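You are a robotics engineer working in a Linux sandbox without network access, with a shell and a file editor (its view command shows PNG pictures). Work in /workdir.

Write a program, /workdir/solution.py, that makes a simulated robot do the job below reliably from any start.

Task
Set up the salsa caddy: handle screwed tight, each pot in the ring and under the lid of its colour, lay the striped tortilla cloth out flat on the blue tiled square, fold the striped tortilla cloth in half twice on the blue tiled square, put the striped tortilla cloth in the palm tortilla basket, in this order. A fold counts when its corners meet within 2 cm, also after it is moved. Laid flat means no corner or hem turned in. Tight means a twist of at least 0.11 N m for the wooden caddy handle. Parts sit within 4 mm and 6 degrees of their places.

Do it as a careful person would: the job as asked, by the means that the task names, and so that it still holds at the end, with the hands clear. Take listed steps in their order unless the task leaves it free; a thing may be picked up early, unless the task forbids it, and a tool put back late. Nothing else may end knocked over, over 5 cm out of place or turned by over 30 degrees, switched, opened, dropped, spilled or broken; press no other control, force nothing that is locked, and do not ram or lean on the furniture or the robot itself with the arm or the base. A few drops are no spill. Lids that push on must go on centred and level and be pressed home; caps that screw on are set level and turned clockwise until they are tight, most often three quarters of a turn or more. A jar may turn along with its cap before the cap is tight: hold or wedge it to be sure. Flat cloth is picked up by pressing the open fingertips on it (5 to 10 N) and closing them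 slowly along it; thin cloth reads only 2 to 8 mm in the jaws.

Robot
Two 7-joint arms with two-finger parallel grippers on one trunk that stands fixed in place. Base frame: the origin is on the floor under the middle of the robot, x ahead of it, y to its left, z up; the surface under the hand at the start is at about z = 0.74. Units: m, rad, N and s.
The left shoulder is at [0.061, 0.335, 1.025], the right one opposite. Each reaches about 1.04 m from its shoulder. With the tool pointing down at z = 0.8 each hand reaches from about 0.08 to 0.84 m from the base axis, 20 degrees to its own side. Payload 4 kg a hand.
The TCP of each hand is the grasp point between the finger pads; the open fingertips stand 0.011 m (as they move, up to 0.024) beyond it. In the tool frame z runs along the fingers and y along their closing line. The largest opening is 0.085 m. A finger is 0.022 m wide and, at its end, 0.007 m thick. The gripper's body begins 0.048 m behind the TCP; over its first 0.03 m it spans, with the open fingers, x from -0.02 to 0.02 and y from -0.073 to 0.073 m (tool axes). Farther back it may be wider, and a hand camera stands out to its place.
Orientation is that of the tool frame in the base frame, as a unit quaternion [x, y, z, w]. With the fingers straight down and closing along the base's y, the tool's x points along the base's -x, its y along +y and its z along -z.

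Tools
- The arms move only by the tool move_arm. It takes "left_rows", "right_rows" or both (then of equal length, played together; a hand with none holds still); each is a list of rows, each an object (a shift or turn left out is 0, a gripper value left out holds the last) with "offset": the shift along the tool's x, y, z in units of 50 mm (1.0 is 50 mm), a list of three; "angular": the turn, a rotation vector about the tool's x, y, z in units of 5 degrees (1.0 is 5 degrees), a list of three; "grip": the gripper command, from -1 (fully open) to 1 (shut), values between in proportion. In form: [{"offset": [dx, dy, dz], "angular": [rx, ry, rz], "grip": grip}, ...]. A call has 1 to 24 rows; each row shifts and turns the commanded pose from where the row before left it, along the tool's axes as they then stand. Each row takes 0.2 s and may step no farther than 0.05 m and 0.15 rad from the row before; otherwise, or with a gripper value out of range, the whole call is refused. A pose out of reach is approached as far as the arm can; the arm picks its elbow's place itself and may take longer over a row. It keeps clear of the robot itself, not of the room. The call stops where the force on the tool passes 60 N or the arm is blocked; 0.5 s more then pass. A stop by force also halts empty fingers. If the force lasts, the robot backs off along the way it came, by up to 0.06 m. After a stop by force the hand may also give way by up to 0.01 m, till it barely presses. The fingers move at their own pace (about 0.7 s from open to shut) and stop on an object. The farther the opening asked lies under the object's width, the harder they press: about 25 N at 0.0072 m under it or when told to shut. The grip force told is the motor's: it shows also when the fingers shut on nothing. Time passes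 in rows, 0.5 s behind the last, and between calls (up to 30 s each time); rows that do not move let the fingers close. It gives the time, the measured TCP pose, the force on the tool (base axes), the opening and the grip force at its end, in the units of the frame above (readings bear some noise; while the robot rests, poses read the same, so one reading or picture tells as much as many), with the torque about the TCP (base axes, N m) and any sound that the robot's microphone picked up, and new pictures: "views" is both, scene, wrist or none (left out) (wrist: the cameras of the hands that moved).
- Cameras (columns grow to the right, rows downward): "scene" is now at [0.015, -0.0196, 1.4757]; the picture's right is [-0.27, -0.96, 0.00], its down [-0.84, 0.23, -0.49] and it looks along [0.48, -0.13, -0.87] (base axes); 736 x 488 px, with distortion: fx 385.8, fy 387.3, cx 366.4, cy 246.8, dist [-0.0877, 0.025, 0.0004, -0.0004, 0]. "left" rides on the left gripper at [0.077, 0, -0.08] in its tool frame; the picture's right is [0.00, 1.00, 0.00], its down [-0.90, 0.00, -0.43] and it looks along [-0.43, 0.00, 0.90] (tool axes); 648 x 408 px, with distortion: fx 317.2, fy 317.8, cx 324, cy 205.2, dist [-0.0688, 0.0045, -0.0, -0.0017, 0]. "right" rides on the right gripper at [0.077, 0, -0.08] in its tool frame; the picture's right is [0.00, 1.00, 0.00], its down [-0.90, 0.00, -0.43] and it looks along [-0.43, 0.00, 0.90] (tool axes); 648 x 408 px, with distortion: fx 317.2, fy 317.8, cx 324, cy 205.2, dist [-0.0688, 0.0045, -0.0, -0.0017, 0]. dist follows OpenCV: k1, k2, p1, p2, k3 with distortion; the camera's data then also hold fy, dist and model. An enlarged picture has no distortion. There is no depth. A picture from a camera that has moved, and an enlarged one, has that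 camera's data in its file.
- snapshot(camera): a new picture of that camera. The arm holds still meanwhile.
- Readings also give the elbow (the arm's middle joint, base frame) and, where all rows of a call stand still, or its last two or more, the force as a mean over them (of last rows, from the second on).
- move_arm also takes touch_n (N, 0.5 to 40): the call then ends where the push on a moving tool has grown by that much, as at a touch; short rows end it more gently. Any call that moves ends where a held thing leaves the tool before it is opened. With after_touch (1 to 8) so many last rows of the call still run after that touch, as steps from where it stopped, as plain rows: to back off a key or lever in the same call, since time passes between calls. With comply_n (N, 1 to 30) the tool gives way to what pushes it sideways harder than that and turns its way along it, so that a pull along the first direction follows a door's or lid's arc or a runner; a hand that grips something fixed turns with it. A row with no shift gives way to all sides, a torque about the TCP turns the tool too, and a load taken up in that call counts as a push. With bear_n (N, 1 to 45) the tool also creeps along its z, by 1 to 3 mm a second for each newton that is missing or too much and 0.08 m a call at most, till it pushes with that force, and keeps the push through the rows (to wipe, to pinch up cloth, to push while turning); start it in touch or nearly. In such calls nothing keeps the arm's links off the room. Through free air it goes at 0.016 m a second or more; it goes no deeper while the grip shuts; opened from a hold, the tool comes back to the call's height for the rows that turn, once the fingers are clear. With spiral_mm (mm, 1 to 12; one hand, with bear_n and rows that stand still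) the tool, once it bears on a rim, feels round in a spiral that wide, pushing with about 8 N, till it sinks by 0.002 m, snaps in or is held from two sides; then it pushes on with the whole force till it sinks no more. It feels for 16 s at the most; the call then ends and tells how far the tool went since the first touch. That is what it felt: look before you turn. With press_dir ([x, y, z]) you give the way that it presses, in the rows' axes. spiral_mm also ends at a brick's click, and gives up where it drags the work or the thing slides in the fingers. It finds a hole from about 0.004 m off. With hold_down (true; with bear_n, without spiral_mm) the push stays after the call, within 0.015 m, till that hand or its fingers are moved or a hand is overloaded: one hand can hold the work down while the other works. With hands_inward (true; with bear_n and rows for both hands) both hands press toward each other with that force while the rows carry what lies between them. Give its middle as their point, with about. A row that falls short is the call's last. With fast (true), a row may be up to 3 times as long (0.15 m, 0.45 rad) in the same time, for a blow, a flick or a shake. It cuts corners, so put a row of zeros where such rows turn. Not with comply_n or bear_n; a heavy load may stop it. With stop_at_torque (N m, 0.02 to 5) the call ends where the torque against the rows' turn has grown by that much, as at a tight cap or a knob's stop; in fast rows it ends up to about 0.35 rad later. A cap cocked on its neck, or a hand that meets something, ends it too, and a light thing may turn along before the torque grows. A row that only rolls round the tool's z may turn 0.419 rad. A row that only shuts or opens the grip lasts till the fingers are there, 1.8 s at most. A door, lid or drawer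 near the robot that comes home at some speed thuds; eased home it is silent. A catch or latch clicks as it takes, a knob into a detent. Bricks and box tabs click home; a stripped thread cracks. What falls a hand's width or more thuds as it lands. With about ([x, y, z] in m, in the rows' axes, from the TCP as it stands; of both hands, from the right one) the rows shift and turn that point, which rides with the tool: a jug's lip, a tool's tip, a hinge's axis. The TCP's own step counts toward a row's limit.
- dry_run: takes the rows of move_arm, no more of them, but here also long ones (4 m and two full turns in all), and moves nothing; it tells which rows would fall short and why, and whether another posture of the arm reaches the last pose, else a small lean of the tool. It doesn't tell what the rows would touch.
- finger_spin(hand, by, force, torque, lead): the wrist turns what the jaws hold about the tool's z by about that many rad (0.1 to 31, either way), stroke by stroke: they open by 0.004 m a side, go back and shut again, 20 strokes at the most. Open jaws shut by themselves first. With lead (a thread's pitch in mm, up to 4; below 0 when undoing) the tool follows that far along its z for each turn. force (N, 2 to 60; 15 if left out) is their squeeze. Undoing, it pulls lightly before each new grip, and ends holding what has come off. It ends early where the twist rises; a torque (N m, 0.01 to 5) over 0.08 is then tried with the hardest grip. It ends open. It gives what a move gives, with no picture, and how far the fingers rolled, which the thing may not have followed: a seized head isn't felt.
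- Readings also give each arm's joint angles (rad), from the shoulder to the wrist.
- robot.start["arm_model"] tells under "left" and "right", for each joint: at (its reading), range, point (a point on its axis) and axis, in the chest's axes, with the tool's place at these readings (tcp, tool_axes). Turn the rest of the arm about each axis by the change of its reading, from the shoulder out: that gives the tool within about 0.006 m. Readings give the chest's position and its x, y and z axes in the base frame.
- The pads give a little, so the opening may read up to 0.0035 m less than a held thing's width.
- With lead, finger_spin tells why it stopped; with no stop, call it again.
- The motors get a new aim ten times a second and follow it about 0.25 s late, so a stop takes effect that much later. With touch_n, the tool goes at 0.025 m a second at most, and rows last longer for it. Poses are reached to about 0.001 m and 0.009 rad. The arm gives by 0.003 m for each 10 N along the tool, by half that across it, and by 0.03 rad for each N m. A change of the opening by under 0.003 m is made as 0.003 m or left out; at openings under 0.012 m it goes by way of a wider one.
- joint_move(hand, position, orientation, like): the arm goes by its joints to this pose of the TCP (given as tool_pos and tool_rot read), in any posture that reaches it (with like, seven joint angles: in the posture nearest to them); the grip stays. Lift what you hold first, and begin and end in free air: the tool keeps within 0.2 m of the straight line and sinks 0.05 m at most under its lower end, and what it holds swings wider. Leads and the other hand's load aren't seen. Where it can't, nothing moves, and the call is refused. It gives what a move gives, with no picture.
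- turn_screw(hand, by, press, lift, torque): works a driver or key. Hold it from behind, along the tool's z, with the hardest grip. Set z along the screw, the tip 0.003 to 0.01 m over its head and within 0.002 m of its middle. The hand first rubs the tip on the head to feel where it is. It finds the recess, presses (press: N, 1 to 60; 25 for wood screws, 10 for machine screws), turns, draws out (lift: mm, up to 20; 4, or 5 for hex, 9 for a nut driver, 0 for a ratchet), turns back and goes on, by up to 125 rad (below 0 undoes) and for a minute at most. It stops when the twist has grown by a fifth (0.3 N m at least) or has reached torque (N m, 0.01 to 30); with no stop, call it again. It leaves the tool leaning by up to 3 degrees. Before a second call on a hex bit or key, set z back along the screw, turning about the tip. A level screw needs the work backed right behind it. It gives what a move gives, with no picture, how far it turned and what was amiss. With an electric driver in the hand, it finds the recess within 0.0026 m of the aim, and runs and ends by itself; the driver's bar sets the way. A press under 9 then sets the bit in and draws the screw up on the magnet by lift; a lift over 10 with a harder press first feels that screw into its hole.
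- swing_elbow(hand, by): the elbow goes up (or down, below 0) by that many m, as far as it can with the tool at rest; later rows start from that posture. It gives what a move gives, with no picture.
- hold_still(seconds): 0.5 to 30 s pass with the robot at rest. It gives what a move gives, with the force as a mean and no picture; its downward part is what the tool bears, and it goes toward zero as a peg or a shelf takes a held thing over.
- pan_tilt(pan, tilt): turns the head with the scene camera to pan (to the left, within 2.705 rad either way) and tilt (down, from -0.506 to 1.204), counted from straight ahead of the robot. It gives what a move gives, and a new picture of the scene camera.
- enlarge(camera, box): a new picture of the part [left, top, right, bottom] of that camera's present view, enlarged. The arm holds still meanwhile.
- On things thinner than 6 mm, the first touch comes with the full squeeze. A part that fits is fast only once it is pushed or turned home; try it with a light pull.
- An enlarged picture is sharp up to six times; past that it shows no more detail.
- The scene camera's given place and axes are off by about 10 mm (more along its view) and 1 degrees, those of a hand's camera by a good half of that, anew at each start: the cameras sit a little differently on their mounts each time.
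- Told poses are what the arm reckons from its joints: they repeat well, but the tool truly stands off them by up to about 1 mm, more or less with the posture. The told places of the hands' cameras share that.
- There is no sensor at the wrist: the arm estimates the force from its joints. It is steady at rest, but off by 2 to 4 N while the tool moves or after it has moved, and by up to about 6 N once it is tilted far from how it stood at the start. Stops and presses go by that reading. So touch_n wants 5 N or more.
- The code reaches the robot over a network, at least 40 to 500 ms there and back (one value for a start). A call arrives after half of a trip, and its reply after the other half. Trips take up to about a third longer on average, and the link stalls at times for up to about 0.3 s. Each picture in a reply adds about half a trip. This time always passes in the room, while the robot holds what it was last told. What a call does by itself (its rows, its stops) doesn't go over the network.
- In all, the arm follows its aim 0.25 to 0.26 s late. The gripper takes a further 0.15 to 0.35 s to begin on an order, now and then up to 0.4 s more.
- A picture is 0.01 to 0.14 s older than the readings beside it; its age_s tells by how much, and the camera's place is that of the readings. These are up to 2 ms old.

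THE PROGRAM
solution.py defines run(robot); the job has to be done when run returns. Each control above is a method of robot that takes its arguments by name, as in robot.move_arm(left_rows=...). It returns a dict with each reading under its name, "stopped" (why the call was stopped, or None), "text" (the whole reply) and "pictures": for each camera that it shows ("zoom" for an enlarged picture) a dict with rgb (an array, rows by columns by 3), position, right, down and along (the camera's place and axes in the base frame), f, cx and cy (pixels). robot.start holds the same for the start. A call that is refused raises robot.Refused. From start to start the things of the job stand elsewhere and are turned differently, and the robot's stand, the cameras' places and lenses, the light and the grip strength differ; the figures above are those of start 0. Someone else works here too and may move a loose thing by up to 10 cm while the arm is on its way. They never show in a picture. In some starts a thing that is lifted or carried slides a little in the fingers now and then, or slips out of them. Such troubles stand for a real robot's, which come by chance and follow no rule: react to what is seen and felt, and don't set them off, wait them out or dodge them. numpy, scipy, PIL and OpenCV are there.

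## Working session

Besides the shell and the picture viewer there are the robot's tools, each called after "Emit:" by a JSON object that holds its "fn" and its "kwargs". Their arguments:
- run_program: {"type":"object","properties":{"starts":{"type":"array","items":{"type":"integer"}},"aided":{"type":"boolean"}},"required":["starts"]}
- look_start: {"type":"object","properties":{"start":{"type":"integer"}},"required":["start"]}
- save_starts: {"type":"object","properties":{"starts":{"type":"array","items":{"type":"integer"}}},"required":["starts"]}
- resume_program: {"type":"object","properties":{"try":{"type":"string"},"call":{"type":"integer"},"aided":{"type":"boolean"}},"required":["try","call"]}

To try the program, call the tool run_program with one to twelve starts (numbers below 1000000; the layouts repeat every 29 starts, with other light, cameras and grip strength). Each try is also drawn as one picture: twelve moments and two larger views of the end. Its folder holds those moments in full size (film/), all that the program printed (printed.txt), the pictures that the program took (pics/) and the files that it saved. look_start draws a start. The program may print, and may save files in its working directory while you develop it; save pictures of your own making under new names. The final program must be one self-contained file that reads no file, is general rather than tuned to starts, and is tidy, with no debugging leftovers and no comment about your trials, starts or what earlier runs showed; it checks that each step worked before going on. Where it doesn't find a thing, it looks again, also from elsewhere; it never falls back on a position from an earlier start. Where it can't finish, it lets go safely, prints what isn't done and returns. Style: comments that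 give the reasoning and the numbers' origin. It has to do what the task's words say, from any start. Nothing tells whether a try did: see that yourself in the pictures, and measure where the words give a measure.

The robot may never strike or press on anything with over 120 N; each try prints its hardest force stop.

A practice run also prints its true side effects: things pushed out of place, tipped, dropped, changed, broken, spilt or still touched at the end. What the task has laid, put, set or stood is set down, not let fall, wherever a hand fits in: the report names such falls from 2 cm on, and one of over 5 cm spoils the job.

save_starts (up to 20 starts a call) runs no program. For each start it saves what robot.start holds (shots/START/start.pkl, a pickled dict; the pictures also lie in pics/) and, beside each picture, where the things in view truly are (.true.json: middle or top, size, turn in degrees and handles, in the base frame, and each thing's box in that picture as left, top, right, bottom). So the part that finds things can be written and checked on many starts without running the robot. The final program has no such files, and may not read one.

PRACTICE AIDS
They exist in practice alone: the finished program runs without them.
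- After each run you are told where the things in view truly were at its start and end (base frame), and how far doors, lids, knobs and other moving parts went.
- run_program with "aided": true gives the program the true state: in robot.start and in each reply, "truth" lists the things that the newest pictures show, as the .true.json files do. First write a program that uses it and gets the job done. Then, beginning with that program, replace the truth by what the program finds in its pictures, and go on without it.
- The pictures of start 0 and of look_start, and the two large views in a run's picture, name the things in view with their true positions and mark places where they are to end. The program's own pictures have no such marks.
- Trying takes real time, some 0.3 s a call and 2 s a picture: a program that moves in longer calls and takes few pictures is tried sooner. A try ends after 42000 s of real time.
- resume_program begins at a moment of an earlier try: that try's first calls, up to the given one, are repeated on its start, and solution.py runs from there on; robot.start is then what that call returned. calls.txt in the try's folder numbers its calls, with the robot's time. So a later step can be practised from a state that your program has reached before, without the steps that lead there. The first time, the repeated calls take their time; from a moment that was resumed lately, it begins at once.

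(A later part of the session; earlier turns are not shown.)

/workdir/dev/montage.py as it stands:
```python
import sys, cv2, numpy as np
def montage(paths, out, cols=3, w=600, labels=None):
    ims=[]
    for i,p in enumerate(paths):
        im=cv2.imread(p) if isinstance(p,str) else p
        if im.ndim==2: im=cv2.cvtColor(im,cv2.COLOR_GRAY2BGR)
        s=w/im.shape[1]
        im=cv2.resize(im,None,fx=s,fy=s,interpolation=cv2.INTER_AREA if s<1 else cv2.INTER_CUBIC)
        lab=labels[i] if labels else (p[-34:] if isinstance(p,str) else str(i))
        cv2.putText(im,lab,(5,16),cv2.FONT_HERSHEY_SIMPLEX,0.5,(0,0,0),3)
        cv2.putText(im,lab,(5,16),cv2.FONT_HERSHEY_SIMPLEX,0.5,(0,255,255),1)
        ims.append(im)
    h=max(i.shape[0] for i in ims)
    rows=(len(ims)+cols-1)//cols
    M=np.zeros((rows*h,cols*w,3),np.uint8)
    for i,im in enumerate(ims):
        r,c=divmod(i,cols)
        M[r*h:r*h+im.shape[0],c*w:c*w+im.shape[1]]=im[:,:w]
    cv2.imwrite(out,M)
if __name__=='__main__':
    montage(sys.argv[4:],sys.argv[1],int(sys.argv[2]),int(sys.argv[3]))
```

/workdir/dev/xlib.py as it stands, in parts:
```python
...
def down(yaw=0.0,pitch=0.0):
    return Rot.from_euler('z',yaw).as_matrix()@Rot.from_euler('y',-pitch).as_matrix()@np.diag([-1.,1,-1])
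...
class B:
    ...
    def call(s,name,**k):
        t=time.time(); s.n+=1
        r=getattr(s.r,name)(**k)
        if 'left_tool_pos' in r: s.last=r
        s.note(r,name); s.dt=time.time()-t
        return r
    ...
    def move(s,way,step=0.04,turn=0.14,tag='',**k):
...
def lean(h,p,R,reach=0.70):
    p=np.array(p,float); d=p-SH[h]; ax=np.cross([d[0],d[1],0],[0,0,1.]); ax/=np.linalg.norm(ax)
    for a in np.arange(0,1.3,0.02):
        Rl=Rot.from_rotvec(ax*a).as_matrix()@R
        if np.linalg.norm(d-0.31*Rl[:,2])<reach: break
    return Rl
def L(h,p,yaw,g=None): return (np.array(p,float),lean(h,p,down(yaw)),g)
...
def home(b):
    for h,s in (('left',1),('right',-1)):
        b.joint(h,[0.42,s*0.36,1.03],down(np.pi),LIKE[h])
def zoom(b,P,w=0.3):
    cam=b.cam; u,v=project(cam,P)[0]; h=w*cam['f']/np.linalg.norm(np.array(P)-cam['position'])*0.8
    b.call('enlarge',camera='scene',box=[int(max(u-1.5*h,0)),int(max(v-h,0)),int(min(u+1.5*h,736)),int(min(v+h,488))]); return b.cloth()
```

Emit:
{"fn": "run_program", "kwargs": {"starts": [8,14,16,17,24,18], "aided": true}}

```text
start 8: the program ran to its end; ended at 60 s after 17 calls; force stops 0; side effects: none; picture: runs/005_start8/film.png
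truly, at the start (base frame, m): stone caddy base middle [0.637, -0.368, 0.756], turned -7.0 degrees; red salsa pot middle [0.423, -0.16, 0.766], turned 4.0 degrees; red pot lid middle [0.299, -0.345, 0.763], turned 1.0 degrees; green salsa pot middle [0.415, -0.289, 0.769], turned -90.0 degrees; green pot lid middle [0.327, -0.442, 0.763], turned 97.0 degrees; white cream pot middle [0.415, -0.367, 0.769], turned -90.0 degrees; white pot lid middle [0.335, -0.166, 0.761], turned -10.0 degrees; wooden caddy handle middle [0.405, -0.445, 0.81], turned -90.0 degrees; striped tortilla cloth middle [0.662, 0.36, 0.757], its own corners [[0.783, 0.338, 0.747], [0.729, 0.413, 0.741], [0.598, 0.288, 0.741], [0.707, 0.346, 0.761]], 24% lying open; blue tiled square top [0.465, 0.03, 0.74], turned 90.0 degrees; tortilla basket top [0.375, 0.336, 0.745], turned -92.0 degrees; purple prep board middle [0.375, -0.325, 0.744], turned -90.0 degrees; palm tortilla basket middle [0.375, 0.336, 0.76], turned -92.0 degrees; caddy leaflet middle [0.851, 0.068, 0.873], turned -84.0 degrees
truly, at the end (base frame, m): stone caddy base middle [0.637, -0.368, 0.756], turned -7.0 degrees; red salsa pot middle [0.423, -0.16, 0.766], turned 4.0 degrees; red pot lid middle [0.299, -0.345, 0.763], turned 1.0 degrees; green salsa pot middle [0.415, -0.289, 0.769], turned -90.0 degrees; green pot lid middle [0.327, -0.442, 0.763], turned 97.0 degrees; white cream pot middle [0.415, -0.367, 0.769], turned -90.0 degrees; white pot lid middle [0.335, -0.166, 0.761], turned -10.0 degrees; wooden caddy handle middle [0.405, -0.445, 0.81], turned -90.0 degrees; striped tortilla cloth middle [0.56, 0.028, 0.753], its own corners [[0.661, -0.039, 0.741], [0.643, 0.086, 0.743], [0.494, 0.046, 0.741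], [0.499, -0.061, 0.741]], 36% lying open; blue tiled square top [0.465, 0.03, 0.74], turned 90.0 degrees; tortilla basket top [0.375, 0.336, 0.745], turned -92.0 degrees; palm tortilla basket middle [0.375, 0.336, 0.76], turned -92.0 degrees; purple prep board middle [0.375, -0.325, 0.744], turned -90.0 degrees
orce on the tool changed by as much as was asked; the commanded pose now lies on the row's line, as far along as the tool got"]
#11 t=44.7 real=24.4  left p=[0.5066, 0.096, 0.7672] F=[-0.6, -0.5, 1.2] M=[0.3, 0.03, 0.08] o=0.0023 g=28.7 q=[0.175, 0.874, -0.504, 1.632, 0.552, 0.78, 0.419] stop=None ["left joints allow a turn about the tool's z of: [3.142, -4.712]"]
   cloth {'centre': [0.419, 0.075, 0.754], 'corners': [[0.336, 0.085, 0.769], [0.381, 0.005, 0.761], [0.528, 0.048, 0.755], [0.541, 0.098, 0.743]], 'top_z': 0.795, 'own_corners': [[0.507, 0.093, 0.764], [0.541, 0.098, 0.743], [0.42, 0.034, 0.741], [0.43, 0.047, 0.741]], 'lies_open': 0.2}
#12 t=48.5 real=20.8  left p=[0.3637, 0.0795, 1.2003] F=[-1.1, -0.3, -1.0] M=[-0.01, -0.03, -0.2] o=0.0023 g=29.3 q=[0.41, 0.236, -0.396, 1.112, 0.094, 1.813, -0.77] stop=None ["left joints allow a turn about the tool's z of: [4.363, -2.269]"]
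   cloth {'centre': [0.375, 0.084, 1.041], 'corners': [[0.333, 0.077, 0.964], [0.396, 0.005, 0.925], [0.442, 0.086, 1.024], [0.348, 0.153, 0.907]], 'top_z': 1.197, 'own_corners': [[0.368, 0.079, 1.197], [0.353, 0.107, 1.102], [0.396, 0.077, 0.877], [0.396, 0.005, 0.925]], 'lies_open': 0.11}
   cloth {'centre': [0.376, 0.073, 1.041], 'corners': [[0.336, 0.06, 0.964], [0.377, -0.027, 0.934], [0.445, 0.069, 1.014], [0.351, 0.131, 0.901]], 'top_z': 1.197, 'own_corners': [[0.368, 0.079, 1.197], [0.353, 0.101, 1.1], [0.402, 0.055, 0.878], [0.377, -0.027, 0.934]], 'lies_open': 0.11}
#14 t=53.8 real=25.2  left p=[0.6558, 0.0305, 0.7748] F=[-0.8, -0.5, 1.4] M=[-0.01, -0.03, -0.11] o=0.0023 g=28.6 q=[0.365, 1.136, -0.284, 0.859, 0.283, 1.175, -0.593] stop=None ["left joints allow a turn about the tool's z of: [3.84, -2.793]"]
#15 t=55.5 real=10.4  left p=[0.656, 0.0296, 0.7746] F=[-0.5, -0.8, 0.6] M=[0.02, -0.01, -0.02] o=0.0496 g=0.1 q=[0.356, 1.143, -0.316, 0.853, 0.314, 1.182, -0.616] stop=None ["left joints allow a turn about the tool's z of: [3.84, -2.793]"]
#16 t=59.4 real=6.9  left p=[0.4225, 0.4516, 1.0] F=[1.3, -0.6, 0.6] M=[0.12, 0.28, -0.12] o=0.05 g=0.0 q=[-0.599, 0.248, -0.339, 1.744, 0.086, 1.168, 0.239] stop=None ["left joints allow a turn about the tool's z of: [3.84, -3.491]"]
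   cloth {'centre': [0.56, 0.028, 0.753], 'corners': [[0.439, 0.095, 0.748], [0.474, -0.076, 0.741], [0.686, -0.025, 0.744], [0.643, 0.086, 0.743]], 'top_z': 0.789, 'own_corners': [[0.661, -0.039, 0.741], [0.643, 0.086, 0.743], [0.494, 0.046, 0.741], [0.499, -0.061, 0.741]], 'lies_open': 0.36}

start 14: the program ran to its end; ended at 60 s after 17 calls; force stops 0; side effects: none; picture: runs/005_start14/film.png
truly, at the start (base frame, m): stone caddy base middle [0.559, -0.22, 0.756], turned -84.0 degrees; red salsa pot middle [0.363, -0.186, 0.769], turned 141.0 degrees; red pot lid middle [0.283, -0.288, 0.763], turned -88.0 degrees; green salsa pot middle [0.275, -0.47, 0.769], turned 65.0 degrees; green pot lid middle [0.285, -0.366, 0.763], turned -88.0 degrees; white cream pot middle [0.365, -0.363, 0.769], turned -88.0 degrees; white pot lid middle [0.28, -0.21, 0.763], turned -88.0 degrees; wooden caddy handle middle [0.357, -0.442, 0.81], turned -88.0 degrees; striped tortilla cloth middle [0.605, 0.383, 0.756], its own corners [[0.729, 0.35, 0.766], [0.675, 0.429, 0.743], [0.564, 0.349, 0.747], [0.629, 0.351, 0.747]], 24% lying open; blue tiled square top [0.415, 0.03, 0.74], turned 90.0 degrees; tortilla basket top [0.34, 0.361, 0.745], turned -88.0 degrees; purple prep board middle [0.324, -0.322, 0.744], turned -88.0 degrees; caddy leaflet middle [0.821, -0.075, 0.873], turned -90.0 degrees; palm tortilla basket middle [0.34, 0.361, 0.76], turned -88.0 degrees
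truly, at the end (base frame, m): stone caddy base middle [0.559, -0.22, 0.756], turned -84.0 degrees; red salsa pot middle [0.363, -0.186, 0.769], turned 141.0 degrees; red pot lid middle [0.283, -0.288, 0.763], turned -88.0 degrees; green salsa pot middle [0.275, -0.47, 0.769], turned 65.0 degrees; green pot lid middle [0.285, -0.366, 0.763], turned -88.0 degrees; white cream pot middle [0.365, -0.363, 0.769], turned -88.0 degrees; white pot lid middle [0.28, -0.21, 0.763], turned -88.0 degrees; wooden caddy handle middle [0.357, -0.442, 0.81], turned -88.0 degrees; striped tortilla cloth middle [0.493, 0.03, 0.75], its own corners [[0.549, 0.06, 0.758], [0.587, 0.0, 0.743], [0.328, 0.001, 0.742], [0.36, 0.074, 0.772]], 42% lying open; blue tiled square top [0.415, 0.03, 0.74], turned 90.0 degrees; tortilla basket top [0.34, 0.361, 0.745], turned -88.0 degrees; palm tortilla basket middle [0.34, 0.361, 0.76], turned -88.0 degrees; purple prep board middle [0.324, -0.322, 0.744], turned -88.0 degrees
row 1 (left hand): the force on the tool changed by as much as was asked; the commanded pose now lies on the row's line, as far along as the tool got"]
#11 t=43.2 real=31.6  left p=[0.4616, 0.0725, 0.7671] F=[0.4, -0.8, 2.3] M=[0.2, 0.3, -0.05] o=0.002 g=34.3 q=[0.763, 0.771, 0.293, 1.752, -0.323, 0.665, -1.698] stop=None ["left joints allow a turn about the tool's z of: [5.934, -1.92]"]
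   cloth {'centre': [0.369, 0.087, 0.751], 'corners': [[0.251, 0.052, 0.749], [0.471, 0.035, 0.756], [0.481, 0.116, 0.742], [0.298, 0.135, 0.752]], 'top_z': 0.789, 'own_corners': [[0.44, 0.027, 0.757], [0.489, 0.07, 0.747], [0.355, 0.087, 0.741], [0.391, 0.067, 0.757]], 'lies_open': 0.26}
#12 t=47.6 real=27.7  left p=[0.3154, 0.0824, 1.1993] F=[-0.3, -1.8, 0.6] M=[0.27, 0.13, 0.27] o=0.002 g=34.7 q=[0.819, 0.11, 0.068, 1.25, -0.014, 1.777, -0.756] stop=None ["left joints allow a turn about the tool's z of: [3.84, -2.269]"]
   cloth {'centre': [0.308, 0.086, 1.042], 'corners': [[0.268, 0.114, 0.94], [0.255, 0.033, 1.039], [0.352, 0.05, 1.183], [0.354, 0.126, 0.9]], 'top_z': 1.192, 'own_corners': [[0.265, 0.076, 1.188], [0.325, 0.07, 1.136], [0.249, 0.044, 0.896], [0.271, 0.114, 0.896]], 'lies_open': 0.1}
   cloth {'centre': [0.307, 0.083, 1.042], 'corners': [[0.268, 0.109, 0.939], [0.251, 0.031, 1.04], [0.351, 0.05, 1.184], [0.355, 0.117, 0.899]], 'top_z': 1.192, 'own_corners': [[0.265, 0.076, 1.188], [0.325, 0.068, 1.136], [0.243, 0.04, 0.898], [0.271, 0.109, 0.895]], 'lies_open': 0.1}
#14 t=53.2 real=33.0  left p=[0.6049, 0.0301, 0.7766] F=[-0.3, -0.3, 0.5] M=[0.12, 0.32, 0.24] o=0.002 g=34.4 q=[0.531, 1.002, 0.065, 1.122, -0.063, 1.021, -0.459] stop=None ["left joints allow a turn about the tool's z of: [4.014, -2.967]"]
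#15 t=54.9 real=11.8  left p=[0.6047, 0.0302, 0.776] F=[0.3, -0.7, 1.5] M=[0.36, 0.25, 0.14] o=0.0504 g=0.1 q=[0.531, 1.004, 0.065, 1.122, -0.063, 1.021, -0.461] stop=None ["left joints allow a turn about the tool's z of: [4.014, -2.967]"]
#16 t=59.4 real=9.6  left p=[0.4188, 0.4485, 0.9982] F=[0.7, 0.5, 1.7] M=[0.09, 0.42, 0.01] o=0.0504 g=0.0 q=[-0.168, 0.215, 0.19, 1.778, -0.044, 1.152, 0.374] stop=None ["left joints allow a turn about the tool's z of: [2.793, -4.538]"]
   cloth {'centre': [0.493, 0.03, 0.75], 'corners': [[0.36, 0.074, 0.772], [0.328, 0.001, 0.742], [0.637, -0.013, 0.752], [0.579, 0.106, 0.757]], 'top_z': 0.773, 'own_corners': [[0.549, 0.06, 0.758], [0.587, 0.0, 0.743], [0.328, 0.001, 0.742], [0.36, 0.074, 0.772]], 'lies_open': 0.42}

start 16: the program ran to its end; ended at 60 s after 17 calls; force stops 0; side effects: none; picture: runs/005_start16/film.png
truly, at the start (base frame, m): stone caddy base middle [0.585, -0.22, 0.756], turned -90.0 degrees; red salsa pot middle [0.423, -0.136, 0.769], turned -94.0 degrees; red pot lid middle [0.322, -0.246, 0.763], turned -91.0 degrees; green salsa pot middle [0.402, -0.247, 0.769], turned -91.0 degrees; green pot lid middle [0.276, -0.32, 0.762], turned -172.0 degrees; white cream pot middle [0.401, -0.325, 0.769], turned -91.0 degrees; white pot lid middle [0.323, -0.168, 0.763], turned -91.0 degrees; wooden caddy handle middle [0.39, -0.403, 0.81], turned -91.0 degrees; striped tortilla cloth middle [0.668, 0.474, 0.757], its own corners [[0.78, 0.442, 0.75], [0.714, 0.498, 0.742], [0.664, 0.479, 0.771], [0.723, 0.442, 0.779]], 20% lying open; blue tiled square top [0.465, 0.08, 0.74], turned 90.0 degrees; tortilla basket top [0.393, 0.397, 0.745], turned -87.0 degrees; palm tortilla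 basket middle [0.393, 0.397, 0.76], turned -87.0 degrees; purple prep board middle [0.362, -0.283, 0.744], turned -91.0 degrees
truly, at the end (base frame, m): stone caddy base middle [0.585, -0.22, 0.756], turned -90.0 degrees; red salsa pot middle [0.423, -0.136, 0.769], turned -94.0 degrees; red pot lid middle [0.322, -0.246, 0.763], turned -91.0 degrees; green salsa pot middle [0.402, -0.247, 0.769], turned -91.0 degrees; green pot lid middle [0.276, -0.32, 0.762], turned -172.0 degrees; white cream pot middle [0.401, -0.325, 0.769], turned -91.0 degrees; white pot lid middle [0.323, -0.168, 0.763], turned -91.0 degrees; wooden caddy handle middle [0.39, -0.403, 0.81], turned -91.0 degrees; striped tortilla cloth middle [0.494, 0.089, 0.748], its own corners [[0.695, 0.051, 0.741], [0.44, 0.072, 0.741], [0.41, 0.092, 0.765], [0.485, 0.132, 0.74]], 43% lying open; blue tiled square top [0.465, 0.08, 0.74], turned 90.0 degrees; tortilla basket top [0.393, 0.397, 0.745], turned -87.0 degrees; palm tortilla basket middle [0.393, 0.397, 0.76], turned -87.0 degrees; purple prep board middle [0.362, -0.283, 0.744], turned -91.0 degrees
t hand): the force on the tool changed by as much as was asked; the commanded pose now lies on the row's line, as far along as the tool got"]
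#11 t=44.0 real=15.4  left p=[0.5034, 0.1185, 0.7672] F=[-0.1, -1.4, 0.9] M=[0.16, -0.18, 0.11] o=0.0017 g=38.9 q=[0.264, 0.808, -0.288, 1.684, 0.333, 0.695, -0.613] stop=None ["left joints allow a turn about the tool's z of: [4.363, -3.665]"]
   cloth {'centre': [0.439, 0.132, 0.752], 'corners': [[0.362, 0.11, 0.754], [0.52, 0.061, 0.76], [0.556, 0.122, 0.753], [0.396, 0.223, 0.756]], 'top_z': 0.783, 'own_corners': [[0.556, 0.122, 0.753], [0.533, 0.127, 0.74], [0.427, 0.148, 0.776], [0.47, 0.105, 0.751]], 'lies_open': 0.23}
#12 t=48.1 real=24.3  left p=[0.3653, 0.1297, 1.1996] F=[0.6, -0.4, 0.5] M=[-0.01, -0.04, 0.13] o=0.0017 g=39.3 q=[0.262, 0.162, -0.398, 1.201, 0.063, 1.794, -0.639] stop=None ["left joints allow a turn about the tool's z of: [4.363, -2.443]"]
   cloth {'centre': [0.328, 0.127, 1.024], 'corners': [[0.252, 0.115, 0.951], [0.325, 0.055, 0.946], [0.416, 0.129, 1.152], [0.303, 0.179, 0.962]], 'top_z': 1.18, 'own_corners': [[0.416, 0.129, 1.152], [0.353, 0.14, 0.92], [0.319, 0.062, 0.983], [0.339, 0.157, 0.956]], 'lies_open': 0.13}
   cloth {'centre': [0.33, 0.126, 1.024], 'corners': [[0.255, 0.133, 0.949], [0.308, 0.052, 0.947], [0.416, 0.13, 1.152], [0.308, 0.181, 0.96]], 'top_z': 1.18, 'own_corners': [[0.416, 0.13, 1.152], [0.358, 0.128, 0.919], [0.303, 0.061, 0.985], [0.35, 0.148, 0.956]], 'lies_open': 0.13}
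#14 t=53.5 real=28.3  left p=[0.6561, 0.0803, 0.7761] F=[0.2, 1.3, -0.4] M=[-0.16, -0.07, -0.02] o=0.0017 g=39.3 q=[0.279, 1.08, -0.297, 0.99, 0.298, 1.103, -0.562] stop=None ["left joints allow a turn about the tool's z of: [4.014, -2.967]"]
#15 t=55.9 real=4.9  left p=[0.6558, 0.081, 0.7758] F=[0.2, 0.4, -0.1] M=[-0.19, -0.05, -0.02] o=0.05 g=0.0 q=[0.278, 1.08, -0.297, 0.99, 0.298, 1.103, -0.559] stop=None ["left joints allow a turn about the tool's z of: [4.014, -2.967]"]
#16 t=60.0 real=2.9  left p=[0.4211, 0.4497, 0.9989] F=[-0.3, 0.0, -0.4] M=[-0.08, -0.32, 0.12] o=0.05 g=0.2 q=[-0.623, 0.248, -0.375, 1.752, 0.098, 1.162, 0.216] stop=None ["left joints allow a turn about the tool's z of: [3.84, -3.491]"]
   cloth {'centre': [0.494, 0.089, 0.748], 'corners': [[0.398, 0.139, 0.75], [0.384, 0.035, 0.748], [0.695, 0.051, 0.741], [0.689, 0.079, 0.745]], 'top_z': 0.77, 'own_corners': [[0.695, 0.051, 0.741], [0.44, 0.072, 0.741], [0.41, 0.092, 0.765], [0.485, 0.132, 0.74]], 'lies_open': 0.43}

start 17: the program ran to its end; ended at 61 s after 17 calls; force stops 0; side effects: none; picture: runs/005_start17/film.png
truly, at the start (base frame, m): stone caddy base middle [0.546, -0.374, 0.756], turned 176.0 degrees; red salsa pot middle [0.387, -0.33, 0.769], turned 163.0 degrees; red pot lid middle [0.286, -0.434, 0.763], turned -91.0 degrees; green salsa pot middle [0.366, -0.435, 0.769], turned -91.0 degrees; white cream pot middle [0.365, -0.513, 0.769], turned -91.0 degrees; white pot lid middle [0.283, -0.349, 0.763], turned -58.0 degrees; wooden caddy handle middle [0.355, -0.591, 0.81], turned -91.0 degrees; striped tortilla cloth middle [0.617, 0.272, 0.758], its own corners [[0.746, 0.277, 0.743], [0.654, 0.31, 0.741], [0.538, 0.228, 0.741], [0.678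, 0.244, 0.774]], 20% lying open; blue tiled square top [0.415, -0.12, 0.74], turned 90.0 degrees; tortilla basket top [0.332, 0.186, 0.745], turned -96.0 degrees; palm tortilla basket middle [0.332, 0.186, 0.76], turned -96.0 degrees; purple prep board middle [0.326, -0.471, 0.744], turned -91.0 degrees; caddy leaflet middle [0.814, -0.194, 0.873], turned -81.0 degrees
truly, at the end (base frame, m): stone caddy base middle [0.546, -0.374, 0.756], turned 176.0 degrees; red salsa pot middle [0.387, -0.33, 0.769], turned 163.0 degrees; red pot lid middle [0.286, -0.434, 0.763], turned -91.0 degrees; green salsa pot middle [0.366, -0.435, 0.769], turned -91.0 degrees; green pot lid middle [0.279, -0.573, 0.763], turned -56.0 degrees; white cream pot middle [0.365, -0.513, 0.769], turned -91.0 degrees; white pot lid middle [0.283, -0.349, 0.763], turned -58.0 degrees; wooden caddy handle middle [0.355, -0.591, 0.81], turned -91.0 degrees; striped tortilla cloth middle [0.478, -0.142, 0.753], its own corners [[0.624, -0.071, 0.741], [0.468, -0.174, 0.741], [0.354, -0.055, 0.743], [0.363, -0.129, 0.741]], 33% lying open; blue tiled square top [0.415, -0.12, 0.74], turned 90.0 degrees; tortilla basket top [0.332, 0.186, 0.745], turned -96.0 degrees; purple prep board middle [0.326, -0.471, 0.744], turned -91.0 degrees; palm tortilla basket middle [0.332, 0.186, 0.76], turned -96.0 degrees
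s much as was asked; the commanded pose now lies on the row's line, as far along as the tool got"]
#11 t=45.0 real=24.2  left p=[0.4181, -0.0972, 0.7674] F=[0.1, -0.6, 1.9] M=[0.02, 0.0, -0.1] o=0.0104 g=26.7 q=[0.663, 0.932, -0.38, 1.417, 0.4, 0.869, -0.792] stop=None ["left joints allow a turn about the tool's z of: [4.363, -3.316]"]
   cloth {'centre': [0.353, -0.075, 0.752], 'corners': [[0.248, -0.107, 0.741], [0.46, -0.129, 0.746], [0.467, -0.047, 0.748], [0.288, -0.033, 0.763]], 'top_z': 0.795, 'own_corners': [[0.469, -0.074, 0.748], [0.426, -0.108, 0.74], [0.329, -0.122, 0.741], [0.365, -0.088, 0.769]], 'lies_open': 0.19}
#12 t=48.7 real=23.8  left p=[0.3148, -0.0689, 1.2007] F=[-0.5, -0.9, 0.3] M=[0.16, -0.1, -0.09] o=0.0104 g=26.0 q=[0.815, 0.461, -0.401, 0.791, 0.183, 1.915, -1.112] stop=None ["left joints allow a turn about the tool's z of: [4.363, -2.094]"]
   cloth {'centre': [0.3, -0.068, 1.041], 'corners': [[0.242, -0.047, 0.959], [0.274, -0.126, 0.971], [0.363, -0.059, 1.146], [0.326, -0.018, 0.908]], 'top_z': 1.199, 'own_corners': [[0.363, -0.059, 1.146], [0.344, -0.096, 0.98], [0.334, -0.033, 0.865], [0.242, -0.047, 0.959]], 'lies_open': 0.12}
   cloth {'centre': [0.301, -0.071, 1.041], 'corners': [[0.23, -0.052, 0.975], [0.275, -0.134, 0.974], [0.363, -0.06, 1.146], [0.324, -0.023, 0.907]], 'top_z': 1.199, 'own_corners': [[0.363, -0.06, 1.146], [0.344, -0.103, 0.98], [0.333, -0.04, 0.865], [0.229, -0.056, 0.962]], 'lies_open': 0.13}
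#14 t=53.8 real=20.7  left p=[0.6049, -0.1193, 0.7745] F=[0.6, -0.1, -0.4] M=[-0.12, 0.12, -0.09] o=0.01 g=25.1 q=[0.602, 1.229, -0.316, 0.651, 0.314, 1.253, -0.805] stop=None ["left joints allow a turn about the tool's z of: [4.014, -2.443]"]
#15 t=55.6 real=7.5  left p=[0.6056, -0.1192, 0.7748] F=[-0.3, -0.2, -0.3] M=[-0.05, 0.0, -0.13] o=0.05 g=0.0 q=[0.602, 1.229, -0.318, 0.648, 0.314, 1.253, -0.803] stop=None ["left joints allow a turn about the tool's z of: [4.014, -2.443]"]
#16 t=60.7 real=3.4  left p=[0.4173, 0.4478, 0.9996] F=[0.7, -0.9, 0.4] M=[0.24, 0.1, -0.09] o=0.05 g=0.0 q=[-0.578, 0.229, -0.314, 1.768, 0.077, 1.154, 0.237] stop=None ["left joints allow a turn about the tool's z of: [4.014, -3.491]"]
   cloth {'centre': [0.478, -0.142, 0.753], 'corners': [[0.354, -0.055, 0.743], [0.392, -0.207, 0.748], [0.641, -0.12, 0.753], [0.624, -0.071, 0.741]], 'top_z': 0.791, 'own_corners': [[0.624, -0.071, 0.741], [0.468, -0.174, 0.741], [0.354, -0.055, 0.743], [0.363, -0.129, 0.741]], 'lies_open': 0.33}

start 24: the program ran to its end; ended at 57 s after 17 calls; force stops 0; side effects: none; picture: runs/005_start24/film.png
truly, at the start (base frame, m): stone caddy base middle [0.603, -0.378, 0.756], turned -107.0 degrees; red salsa pot middle [0.461, -0.173, 0.765], turned 123.0 degrees; red pot lid middle [0.323, -0.286, 0.763], turned -90.0 degrees; green salsa pot middle [0.274, -0.446, 0.767], turned -102.0 degrees; green pot lid middle [0.322, -0.364, 0.763], turned -90.0 degrees; white cream pot middle [0.402, -0.365, 0.769], turned -90.0 degrees; white pot lid middle [0.323, -0.208, 0.763], turned -90.0 degrees; wooden caddy handle middle [0.392, -0.443, 0.81], turned -90.0 degrees; striped tortilla cloth middle [0.652, 0.429, 0.758],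 its own corners [[0.774, 0.419, 0.741], [0.714, 0.461, 0.747], [0.612, 0.415, 0.741], [0.701, 0.394, 0.767]], 20% lying open; blue tiled square top [0.465, 0.03, 0.74], turned 90.0 degrees; tortilla basket top [0.385, 0.345, 0.745], turned -89.0 degrees; palm tortilla basket middle [0.385, 0.345, 0.76], turned -89.0 degrees; purple prep board middle [0.362, -0.322, 0.744], turned -90.0 degrees; caddy leaflet middle [0.848, 0.004, 0.873], turned -97.0 degrees
truly, at the end (base frame, m): stone caddy base middle [0.603, -0.378, 0.756], turned -107.0 degrees; red salsa pot middle [0.461, -0.173, 0.765], turned 123.0 degrees; red pot lid middle [0.323, -0.286, 0.763], turned -90.0 degrees; green salsa pot middle [0.274, -0.446, 0.767], turned -102.0 degrees; green pot lid middle [0.322, -0.364, 0.763], turned -90.0 degrees; white cream pot middle [0.402, -0.365, 0.769], turned -90.0 degrees; white pot lid middle [0.323, -0.208, 0.763], turned -90.0 degrees; wooden caddy handle middle [0.392, -0.443, 0.81], turned -90.0 degrees; striped tortilla cloth middle [0.466, 0.04, 0.75], its own corners [[0.677, 0.028, 0.748], [0.494, 0.021, 0.74], [0.262, 0.02, 0.741], [0.462, -0.024, 0.741]], 32% lying open; blue tiled square top [0.465, 0.03, 0.74], turned 90.0 degrees; tortilla basket top [0.385, 0.345, 0.745], turned -89.0 degrees; palm tortilla basket middle [0.385, 0.345, 0.76], turned -89.0 degrees; purple prep board middle [0.362, -0.322, 0.744], turned -90.0 degrees
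row 1 (left hand): the force on the tool changed by as much as was asked; the commanded pose now lies on the row's line, as far along as the tool got"]
#11 t=41.4 real=13.0  left p=[0.5378, 0.0704, 0.7658] F=[0.7, 0.3, -1.5] M=[0.12, 0.08, -0.03] o=0.0023 g=2.8 q=[0.328, 0.897, -0.297, 1.475, 0.321, 0.82, -0.569] stop=None ["left joints allow a turn about the tool's z of: [4.189, -3.491]"]
   cloth {'centre': [0.389, 0.097, 0.75], 'corners': [[0.258, 0.082, 0.743], [0.242, 0.043, 0.753], [0.563, 0.066, 0.746], [0.502, 0.144, 0.751]], 'top_z': 0.773, 'own_corners': [[0.563, 0.066, 0.746], [0.442, 0.146, 0.741], [0.27, 0.029, 0.742], [0.432, 0.122, 0.76]], 'lies_open': 0.31}
#12 t=45.0 real=21.3  left p=[0.3656, 0.0797, 1.2012] F=[0.6, 0.2, -0.1] M=[-0.16, 0.19, 0.11] o=0.0023 g=2.4 q=[0.424, 0.237, -0.372, 1.105, 0.087, 1.815, -0.763] stop=None ["left joints allow a turn about the tool's z of: [4.363, -2.443]"]
   cloth {'centre': [0.328, 0.081, 0.997], 'corners': [[0.252, 0.098, 0.958], [0.36, 0.031, 0.9], [0.391, 0.08, 1.182], [0.288, 0.139, 0.888]], 'top_z': 1.187, 'own_corners': [[0.391, 0.08, 1.182], [0.367, 0.042, 0.922], [0.3, 0.084, 0.811], [0.252, 0.098, 0.958]], 'lies_open': 0.1}
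   cloth {'centre': [0.348, 0.078, 0.996], 'corners': [[0.28, 0.096, 0.947], [0.397, 0.034, 0.904], [0.406, 0.056, 0.925], [0.341, 0.133, 0.894]], 'top_z': 1.186, 'own_corners': [[0.392, 0.08, 1.181], [0.399, 0.045, 0.926], [0.341, 0.073, 0.809], [0.28, 0.096, 0.947]], 'lies_open': 0.1}
#14 t=49.8 real=23.4  left p=[0.655, 0.0315, 0.7734] F=[0.2, 1.6, 0.1] M=[-0.36, 0.12, -0.06] o=0.0023 g=2.4 q=[0.361, 1.145, -0.293, 0.846, 0.288, 1.189, -0.595] stop=None ["left joints allow a turn about the tool's z of: [3.84, -2.793]"]
#15 t=51.7 real=6.3  left p=[0.6547, 0.0317, 0.7735] F=[1.1, 0.9, -0.3] M=[-0.1, 0.09, 0.1] o=0.0505 g=0.1 q=[0.361, 1.141, -0.293, 0.853, 0.288, 1.183, -0.599] stop=None ["left joints allow a turn about the tool's z of: [3.84, -2.793]"]
#16 t=56.2 real=3.9  left p=[0.4191, 0.4484, 0.9993] F=[0.8, -0.2, -0.7] M=[-0.06, 0.06, 0.0] o=0.0502 g=0.0 q=[-0.571, 0.232, -0.307, 1.765, 0.075, 1.154, 0.236] stop=None ["left joints allow a turn about the tool's z of: [4.014, -3.491]"]
   cloth {'centre': [0.466, 0.04, 0.75], 'corners': [[0.262, 0.02, 0.741], [0.667, 0.021, 0.754], [0.677, 0.028, 0.748], [0.31, 0.07, 0.75]], 'top_z': 0.768, 'own_corners': [[0.677, 0.028, 0.748], [0.494, 0.021, 0.74], [0.262, 0.02, 0.741], [0.462, -0.024, 0.741]], 'lies_open': 0.32}

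start 18: the program ran to its end; ended at 65 s after 17 calls; force stops 0; side effects: none; picture: runs/005_start18/film.png
truly, at the start (base frame, m): stone caddy base middle [0.658, -0.358, 0.756], turned 92.0 degrees; red salsa pot middle [0.455, -0.256, 0.765], turned -4.0 degrees; red pot lid middle [0.373, -0.584, 0.761], turned -153.0 degrees; green salsa pot middle [0.499, -0.383, 0.769], turned 38.0 degrees; green pot lid middle [0.346, -0.379, 0.763], turned 87.0 degrees; white cream pot middle [0.395, -0.47, 0.769], turned -126.0 degrees; white pot lid middle [0.37, -0.291, 0.763], turned 167.0 degrees; wooden caddy handle middle [0.455, -0.545, 0.81], turned -90.0 degrees; striped tortilla cloth middle [0.707, 0.329, 0.756], its own corners [[0.773, 0.249, 0.741], [0.765, 0.332, 0.744], [0.699, 0.348, 0.766], [0.747, 0.293, 0.77]], 21% lying open; blue tiled square top [0.515, -0.07, 0.74], turned 90.0 degrees; tortilla basket top [0.446, 0.239, 0.745], turned -95.0 degrees; purple prep board middle [0.425, -0.425, 0.744], turned -90.0 degrees; palm tortilla basket middle [0.446, 0.239, 0.76], turned -95.0 degrees; caddy leaflet middle [0.897, -0.24, 0.873], turned -91.0 degrees
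truly, at the end (base frame, m): stone caddy base middle [0.658, -0.358, 0.756], turned 92.0 degrees; red salsa pot middle [0.455, -0.256, 0.765], turned -4.0 degrees; red pot lid middle [0.373, -0.584, 0.761], turned -153.0 degrees; green salsa pot middle [0.499, -0.383, 0.769], turned 38.0 degrees; green pot lid middle [0.346, -0.379, 0.763], turned 87.0 degrees; white cream pot middle [0.395, -0.47, 0.769], turned -126.0 degrees; white pot lid middle [0.37, -0.291, 0.763], turned 167.0 degrees; wooden caddy handle middle [0.455, -0.545, 0.81], turned -90.0 degrees; striped tortilla cloth middle [0.535, -0.086, 0.754], its own corners [[0.479, -0.022, 0.741], [0.716, -0.06, 0.742], [0.471, -0.084, 0.741], [0.375, -0.137, 0.741]], 35% lying open; blue tiled square top [0.515, -0.07, 0.74], turned 90.0 degrees; tortilla basket top [0.446, 0.239, 0.745], turned -95.0 degrees; purple prep board middle [0.425, -0.425, 0.744], turned -90.0 degrees; palm tortilla basket middle [0.446, 0.239, 0.76], turned -95.0 degrees
ged by as much as was asked; the commanded pose now lies on the row's line, as far along as the tool got"]
#11 t=49.2 real=43.7  left p=[0.6178, -0.028, 0.767] F=[0.9, 0.4, 3.9] M=[-0.16, 0.21, 0.13] o=0.0015 g=43.1 q=[0.452, 1.138, -0.318, 0.895, 0.312, 1.143, -0.611] stop=None ["left joints allow a turn about the tool's z of: [4.014, -2.793]"]
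   cloth {'centre': [0.542, -0.017, 0.755], 'corners': [[0.454, -0.013, 0.762], [0.639, -0.102, 0.752], [0.626, -0.017, 0.74], [0.491, 0.051, 0.748]], 'top_z': 0.782, 'own_corners': [[0.639, -0.102, 0.752], [0.626, -0.017, 0.74], [0.527, -0.002, 0.763], [0.602, -0.056, 0.771]], 'lies_open': 0.21}
#12 t=53.0 real=21.5  left p=[0.4149, -0.0226, 1.1996] F=[-0.8, 0.9, -0.4] M=[-0.14, -0.06, 0.08] o=0.0015 g=42.8 q=[0.651, 0.546, -0.351, 0.646, 0.194, 1.972, -0.88] stop=None ["left joints allow a turn about the tool's z of: [4.014, -2.269]"]
   cloth {'centre': [0.392, -0.031, 0.99], 'corners': [[0.331, 0.027, 0.907], [0.341, -0.079, 0.827], [0.464, -0.065, 0.894], [0.397, 0.033, 0.96]], 'top_z': 1.185, 'own_corners': [[0.389, 0.039, 0.933], [0.423, -0.011, 1.167], [0.382, -0.035, 0.919], [0.358, -0.089, 0.808]], 'lies_open': 0.16}
   cloth {'centre': [0.4, -0.033, 0.99], 'corners': [[0.331, -0.045, 0.855], [0.451, -0.09, 0.881], [0.467, -0.057, 0.902], [0.38, 0.038, 0.909]], 'top_z': 1.185, 'own_corners': [[0.387, 0.034, 0.932], [0.423, -0.011, 1.167], [0.399, -0.047, 0.92], [0.367, -0.086, 0.807]], 'lies_open': 0.15}
#14 t=57.5 real=19.9  left p=[0.7054, -0.0687, 0.7744] F=[-0.8, 1.9, 2.2] M=[-0.22, 0.08, -0.03] o=0.0015 g=42.7 q=[0.485, 1.243, -0.264, 0.627, 0.283, 1.094, -0.651] stop=None ["left joints allow a turn about the tool's z of: [3.84, -2.618]"]
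#15 t=59.2 real=5.4  left p=[0.7054, -0.0691, 0.7751] F=[0.3, 0.5, 1.7] M=[0.05, 0.09, -0.01] o=0.0495 g=0.0 q=[0.485, 1.239, -0.262, 0.628, 0.284, 1.093, -0.654] stop=None ["left joints allow a turn about the tool's z of: [3.84, -2.618]"]
#16 t=64.3 real=4.4  left p=[0.4199, 0.4487, 1.0] F=[0.5, -0.5, 2.2] M=[0.13, 0.02, -0.02] o=0.0495 g=0.1 q=[-0.574, 0.236, -0.314, 1.756, 0.08, 1.162, 0.236] stop=None ["left joints allow a turn about the tool's z of: [4.014, -3.491]"]
   cloth {'centre': [0.535, -0.086, 0.754], 'corners': [[0.403, -0.079, 0.762], [0.398, -0.154, 0.741], [0.713, -0.074, 0.747], [0.716, -0.06, 0.742]], 'top_z': 0.795, 'own_corners': [[0.479, -0.022, 0.741], [0.716, -0.06, 0.742], [0.471, -0.084, 0.741], [0.375, -0.137, 0.741]], 'lies_open': 0.35}
```

```bash
cd /workdir; for d in runs/005_*; do echo $d $(stat -c '%y' $d/solution.py | cut -c12-19) $(stat -c '%y' $d/log.pkl | cut -c12-19) $(grep var $d/printed.txt); done; ls runs/005_start8/pics/*.png; python3 dev/montage.py view/m1.png 5 400 $(for d in runs/005_*; do ls $d/pics/*.png | sed -n '5p;6p;7p;10p;11p'; done)
```

```text
runs/005_start14 00:32:32 00:36:22 var 1
runs/005_start16 00:32:32 00:36:25 var 0
runs/005_start17 00:32:33 00:35:58 var 2
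runs/005_start18 00:32:33 00:36:15 var 2
runs/005_start24 00:32:36 00:35:41 var 0
runs/005_start8 00:32:34 00:36:03 var 1
runs/005_start8/pics/000_left.png
runs/005_start8/pics/000_right.png
runs/005_start8/pics/000_scene.png
runs/005_start8/pics/008_scene.png
runs/005_start8/pics/012_zoom.png
runs/005_start8/pics/014_left.png
runs/005_start8/pics/016_left.png
runs/005_start8/pics/017_left.png
runs/005_start8/pics/017_scene.png
runs/005_start8/pics/018_zoom.png
runs/005_start8/pics/024_zoom.png
```

View /workdir/view/m1.png

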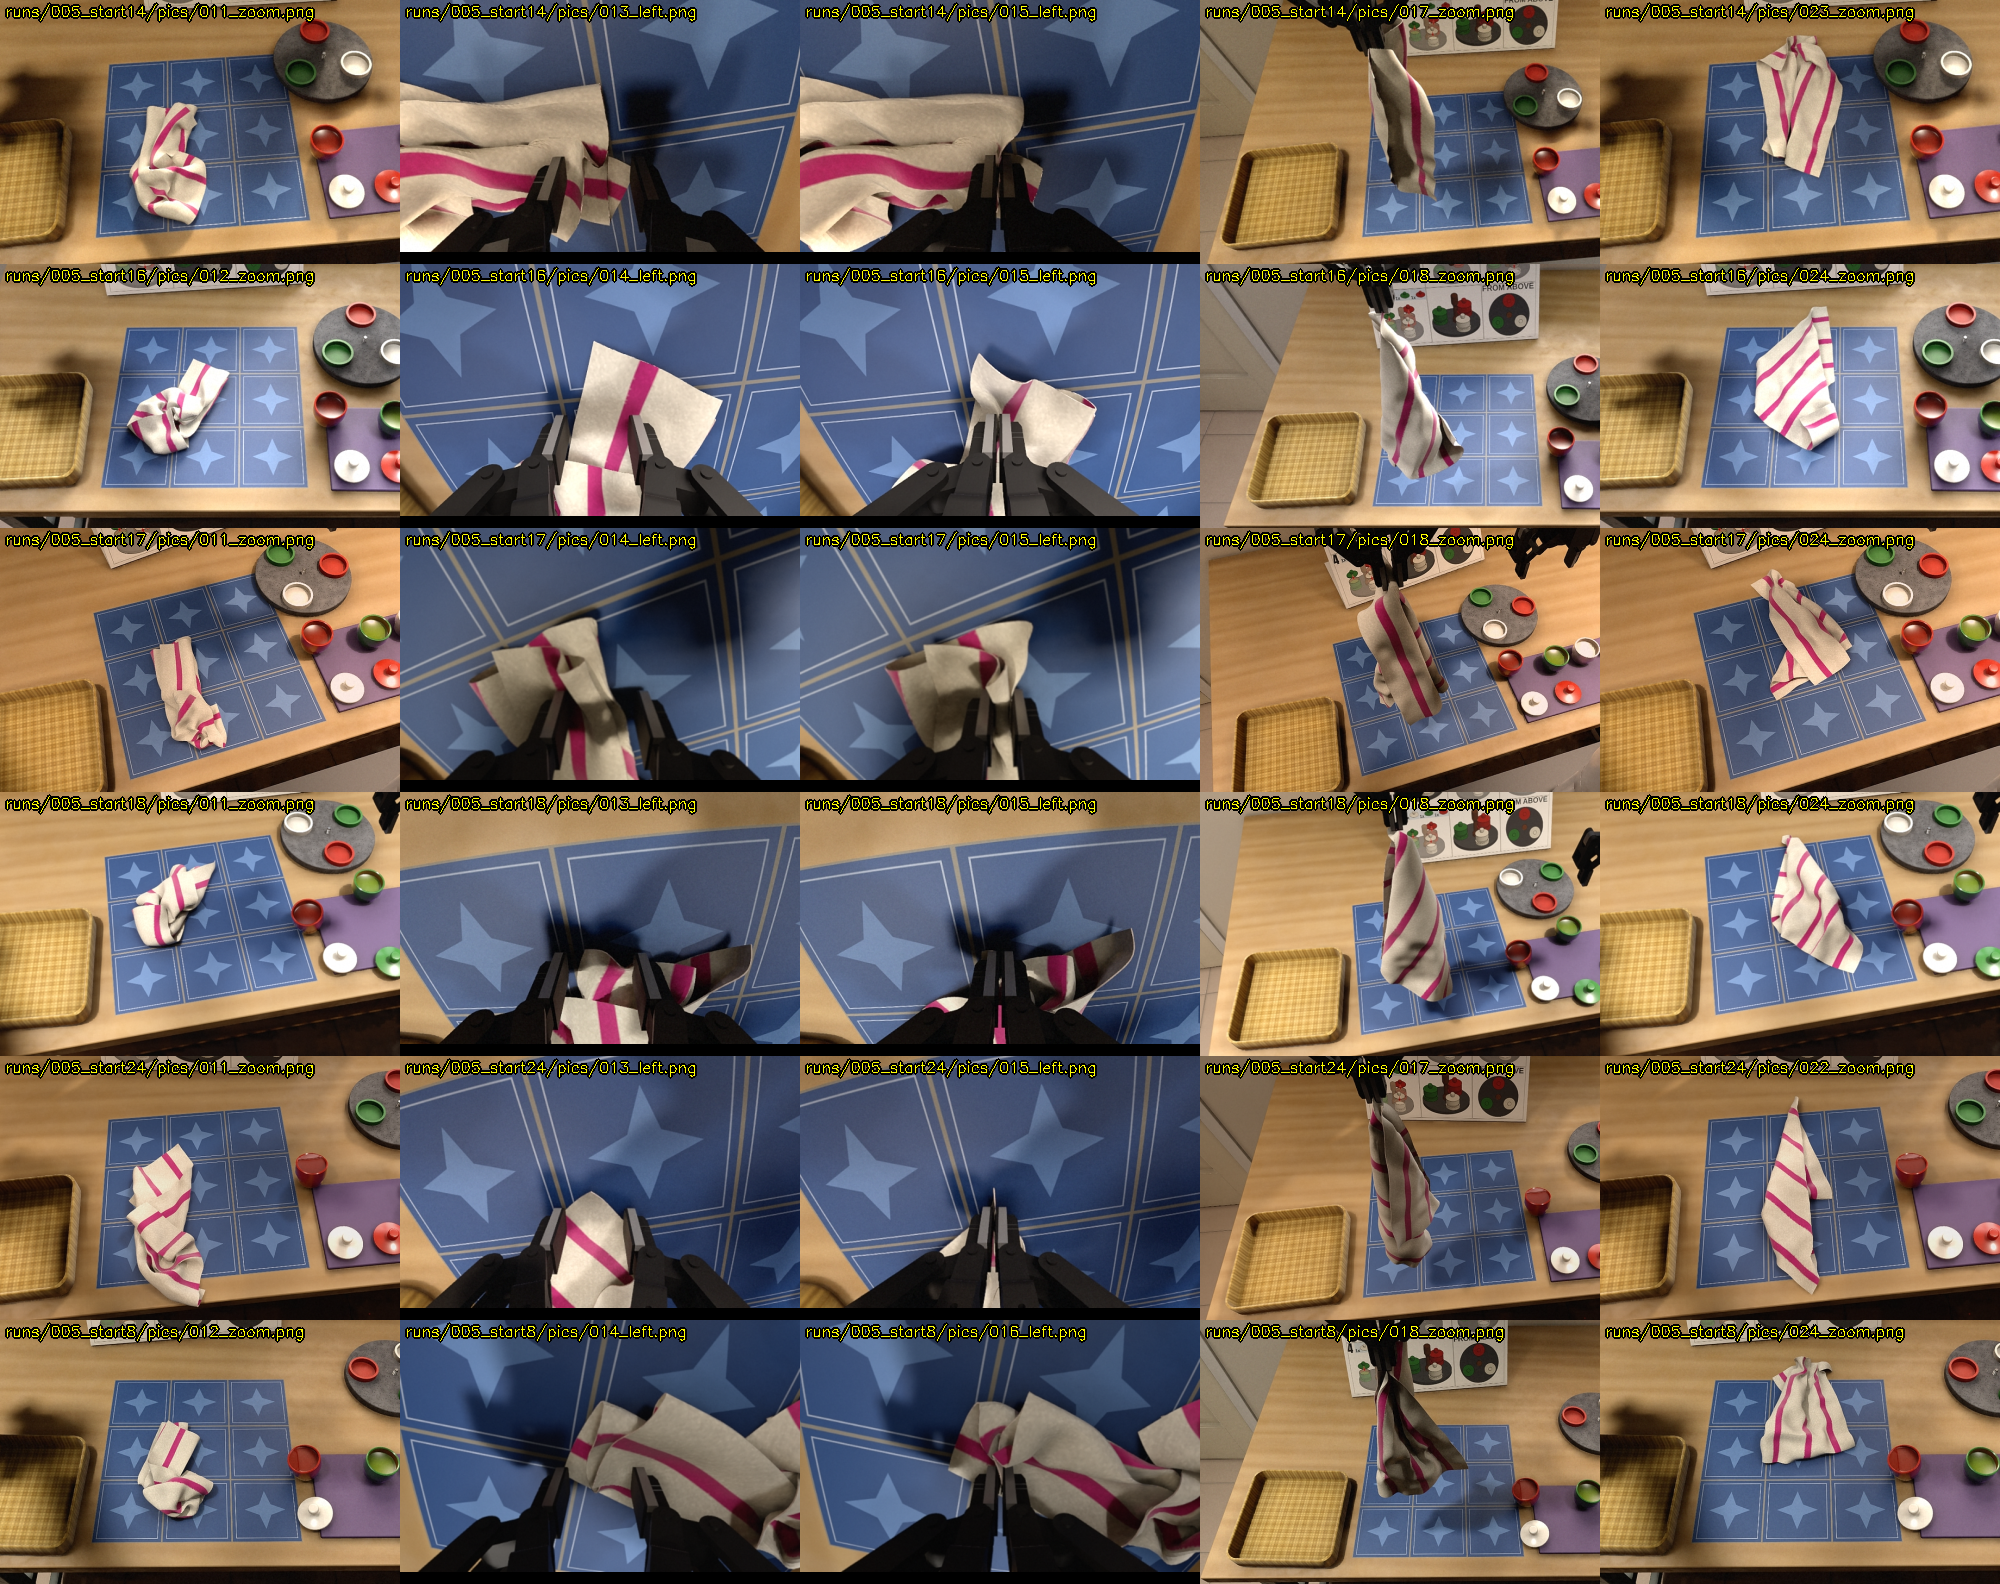

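```bash
cd /workdir; cat >> dev/xlib.py <<'EOF'
import builtins
def print(*a):
    with open('out.txt','a') as f: builtins.print(*a,file=f)
CAMP=np.array([0.077,0,-0.08])
def V(h,cam,yaw,pitch=0.0):
    R=down(yaw,-pitch); p=np.array(cam,float)-R@CAMP
    R=lean(h,p,R); return (np.array(cam,float)-R@CAMP,R,-1)
EOF
cat > dev/x3.py <<'EOF'
def run(robot):
    b=B(robot); sq=np.array(b.T['blue tiled square']['top']); pi=np.pi
    b.cam=robot.start['pictures']['scene']; home(b)
    r=b.call('pan_tilt',pan=float(np.arctan2(sq[1]-0.03,sq[0])),tilt=float(np.arctan2(0.74,np.hypot(*sq[:2])+0.03))); b.cam=r['pictures']['scene']
    zoom(b,sq); zoom(b,sq+[0,-.3,0],.36); zoom(b,sq+[0.05,.33,0],.36)
    def view(h,d,yaw,pitch): b.move([{h:V(h,sq+d,yaw,pitch)}],views='wrist')
    for h,s in (('left',1),('right',-1)):
        view(h,[0,-s*.03,.3],pi-s*pi/2,0.15)
        view(h,[0.07,0,.3],pi,0.1)
        view(h,[0,s*.1,.3],pi+s*pi/2,0)
        if h=='left':
            view(h,[-.05,.32,.3],pi,0.2); view(h,[.15,.36,.3],pi,0.4); view(h,[.2,.28,.3],pi,0.3)
            b.move([{h:L(h,[.42,.45,1.03],pi)}])
    h='right'
    for d in ([-.07,-.14,.3],[-.07,-.26,.3],[-.07,-.38,.3],[-.07,-.5,.3],[.08,-.42,.3],[.08,-.24,.3]): view(h,d,pi,0.25)
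    c=np.array(b.T['stone caddy base']['centre'])-sq; c[2]=0
    view(h,c+[0,.04,.22],pi,0.25); view(h,c+[0,-.04,.22],pi,0.25)
    b.move([{'left':V('left',sq+[.03,.13,.47],pi,.22),'right':V('right',sq+[.03,-.13,.47],pi,.22)}],views='both')
EOF
cat dev/xlib.py dev/x3.py > solution.py
```

```text
(no output)
```

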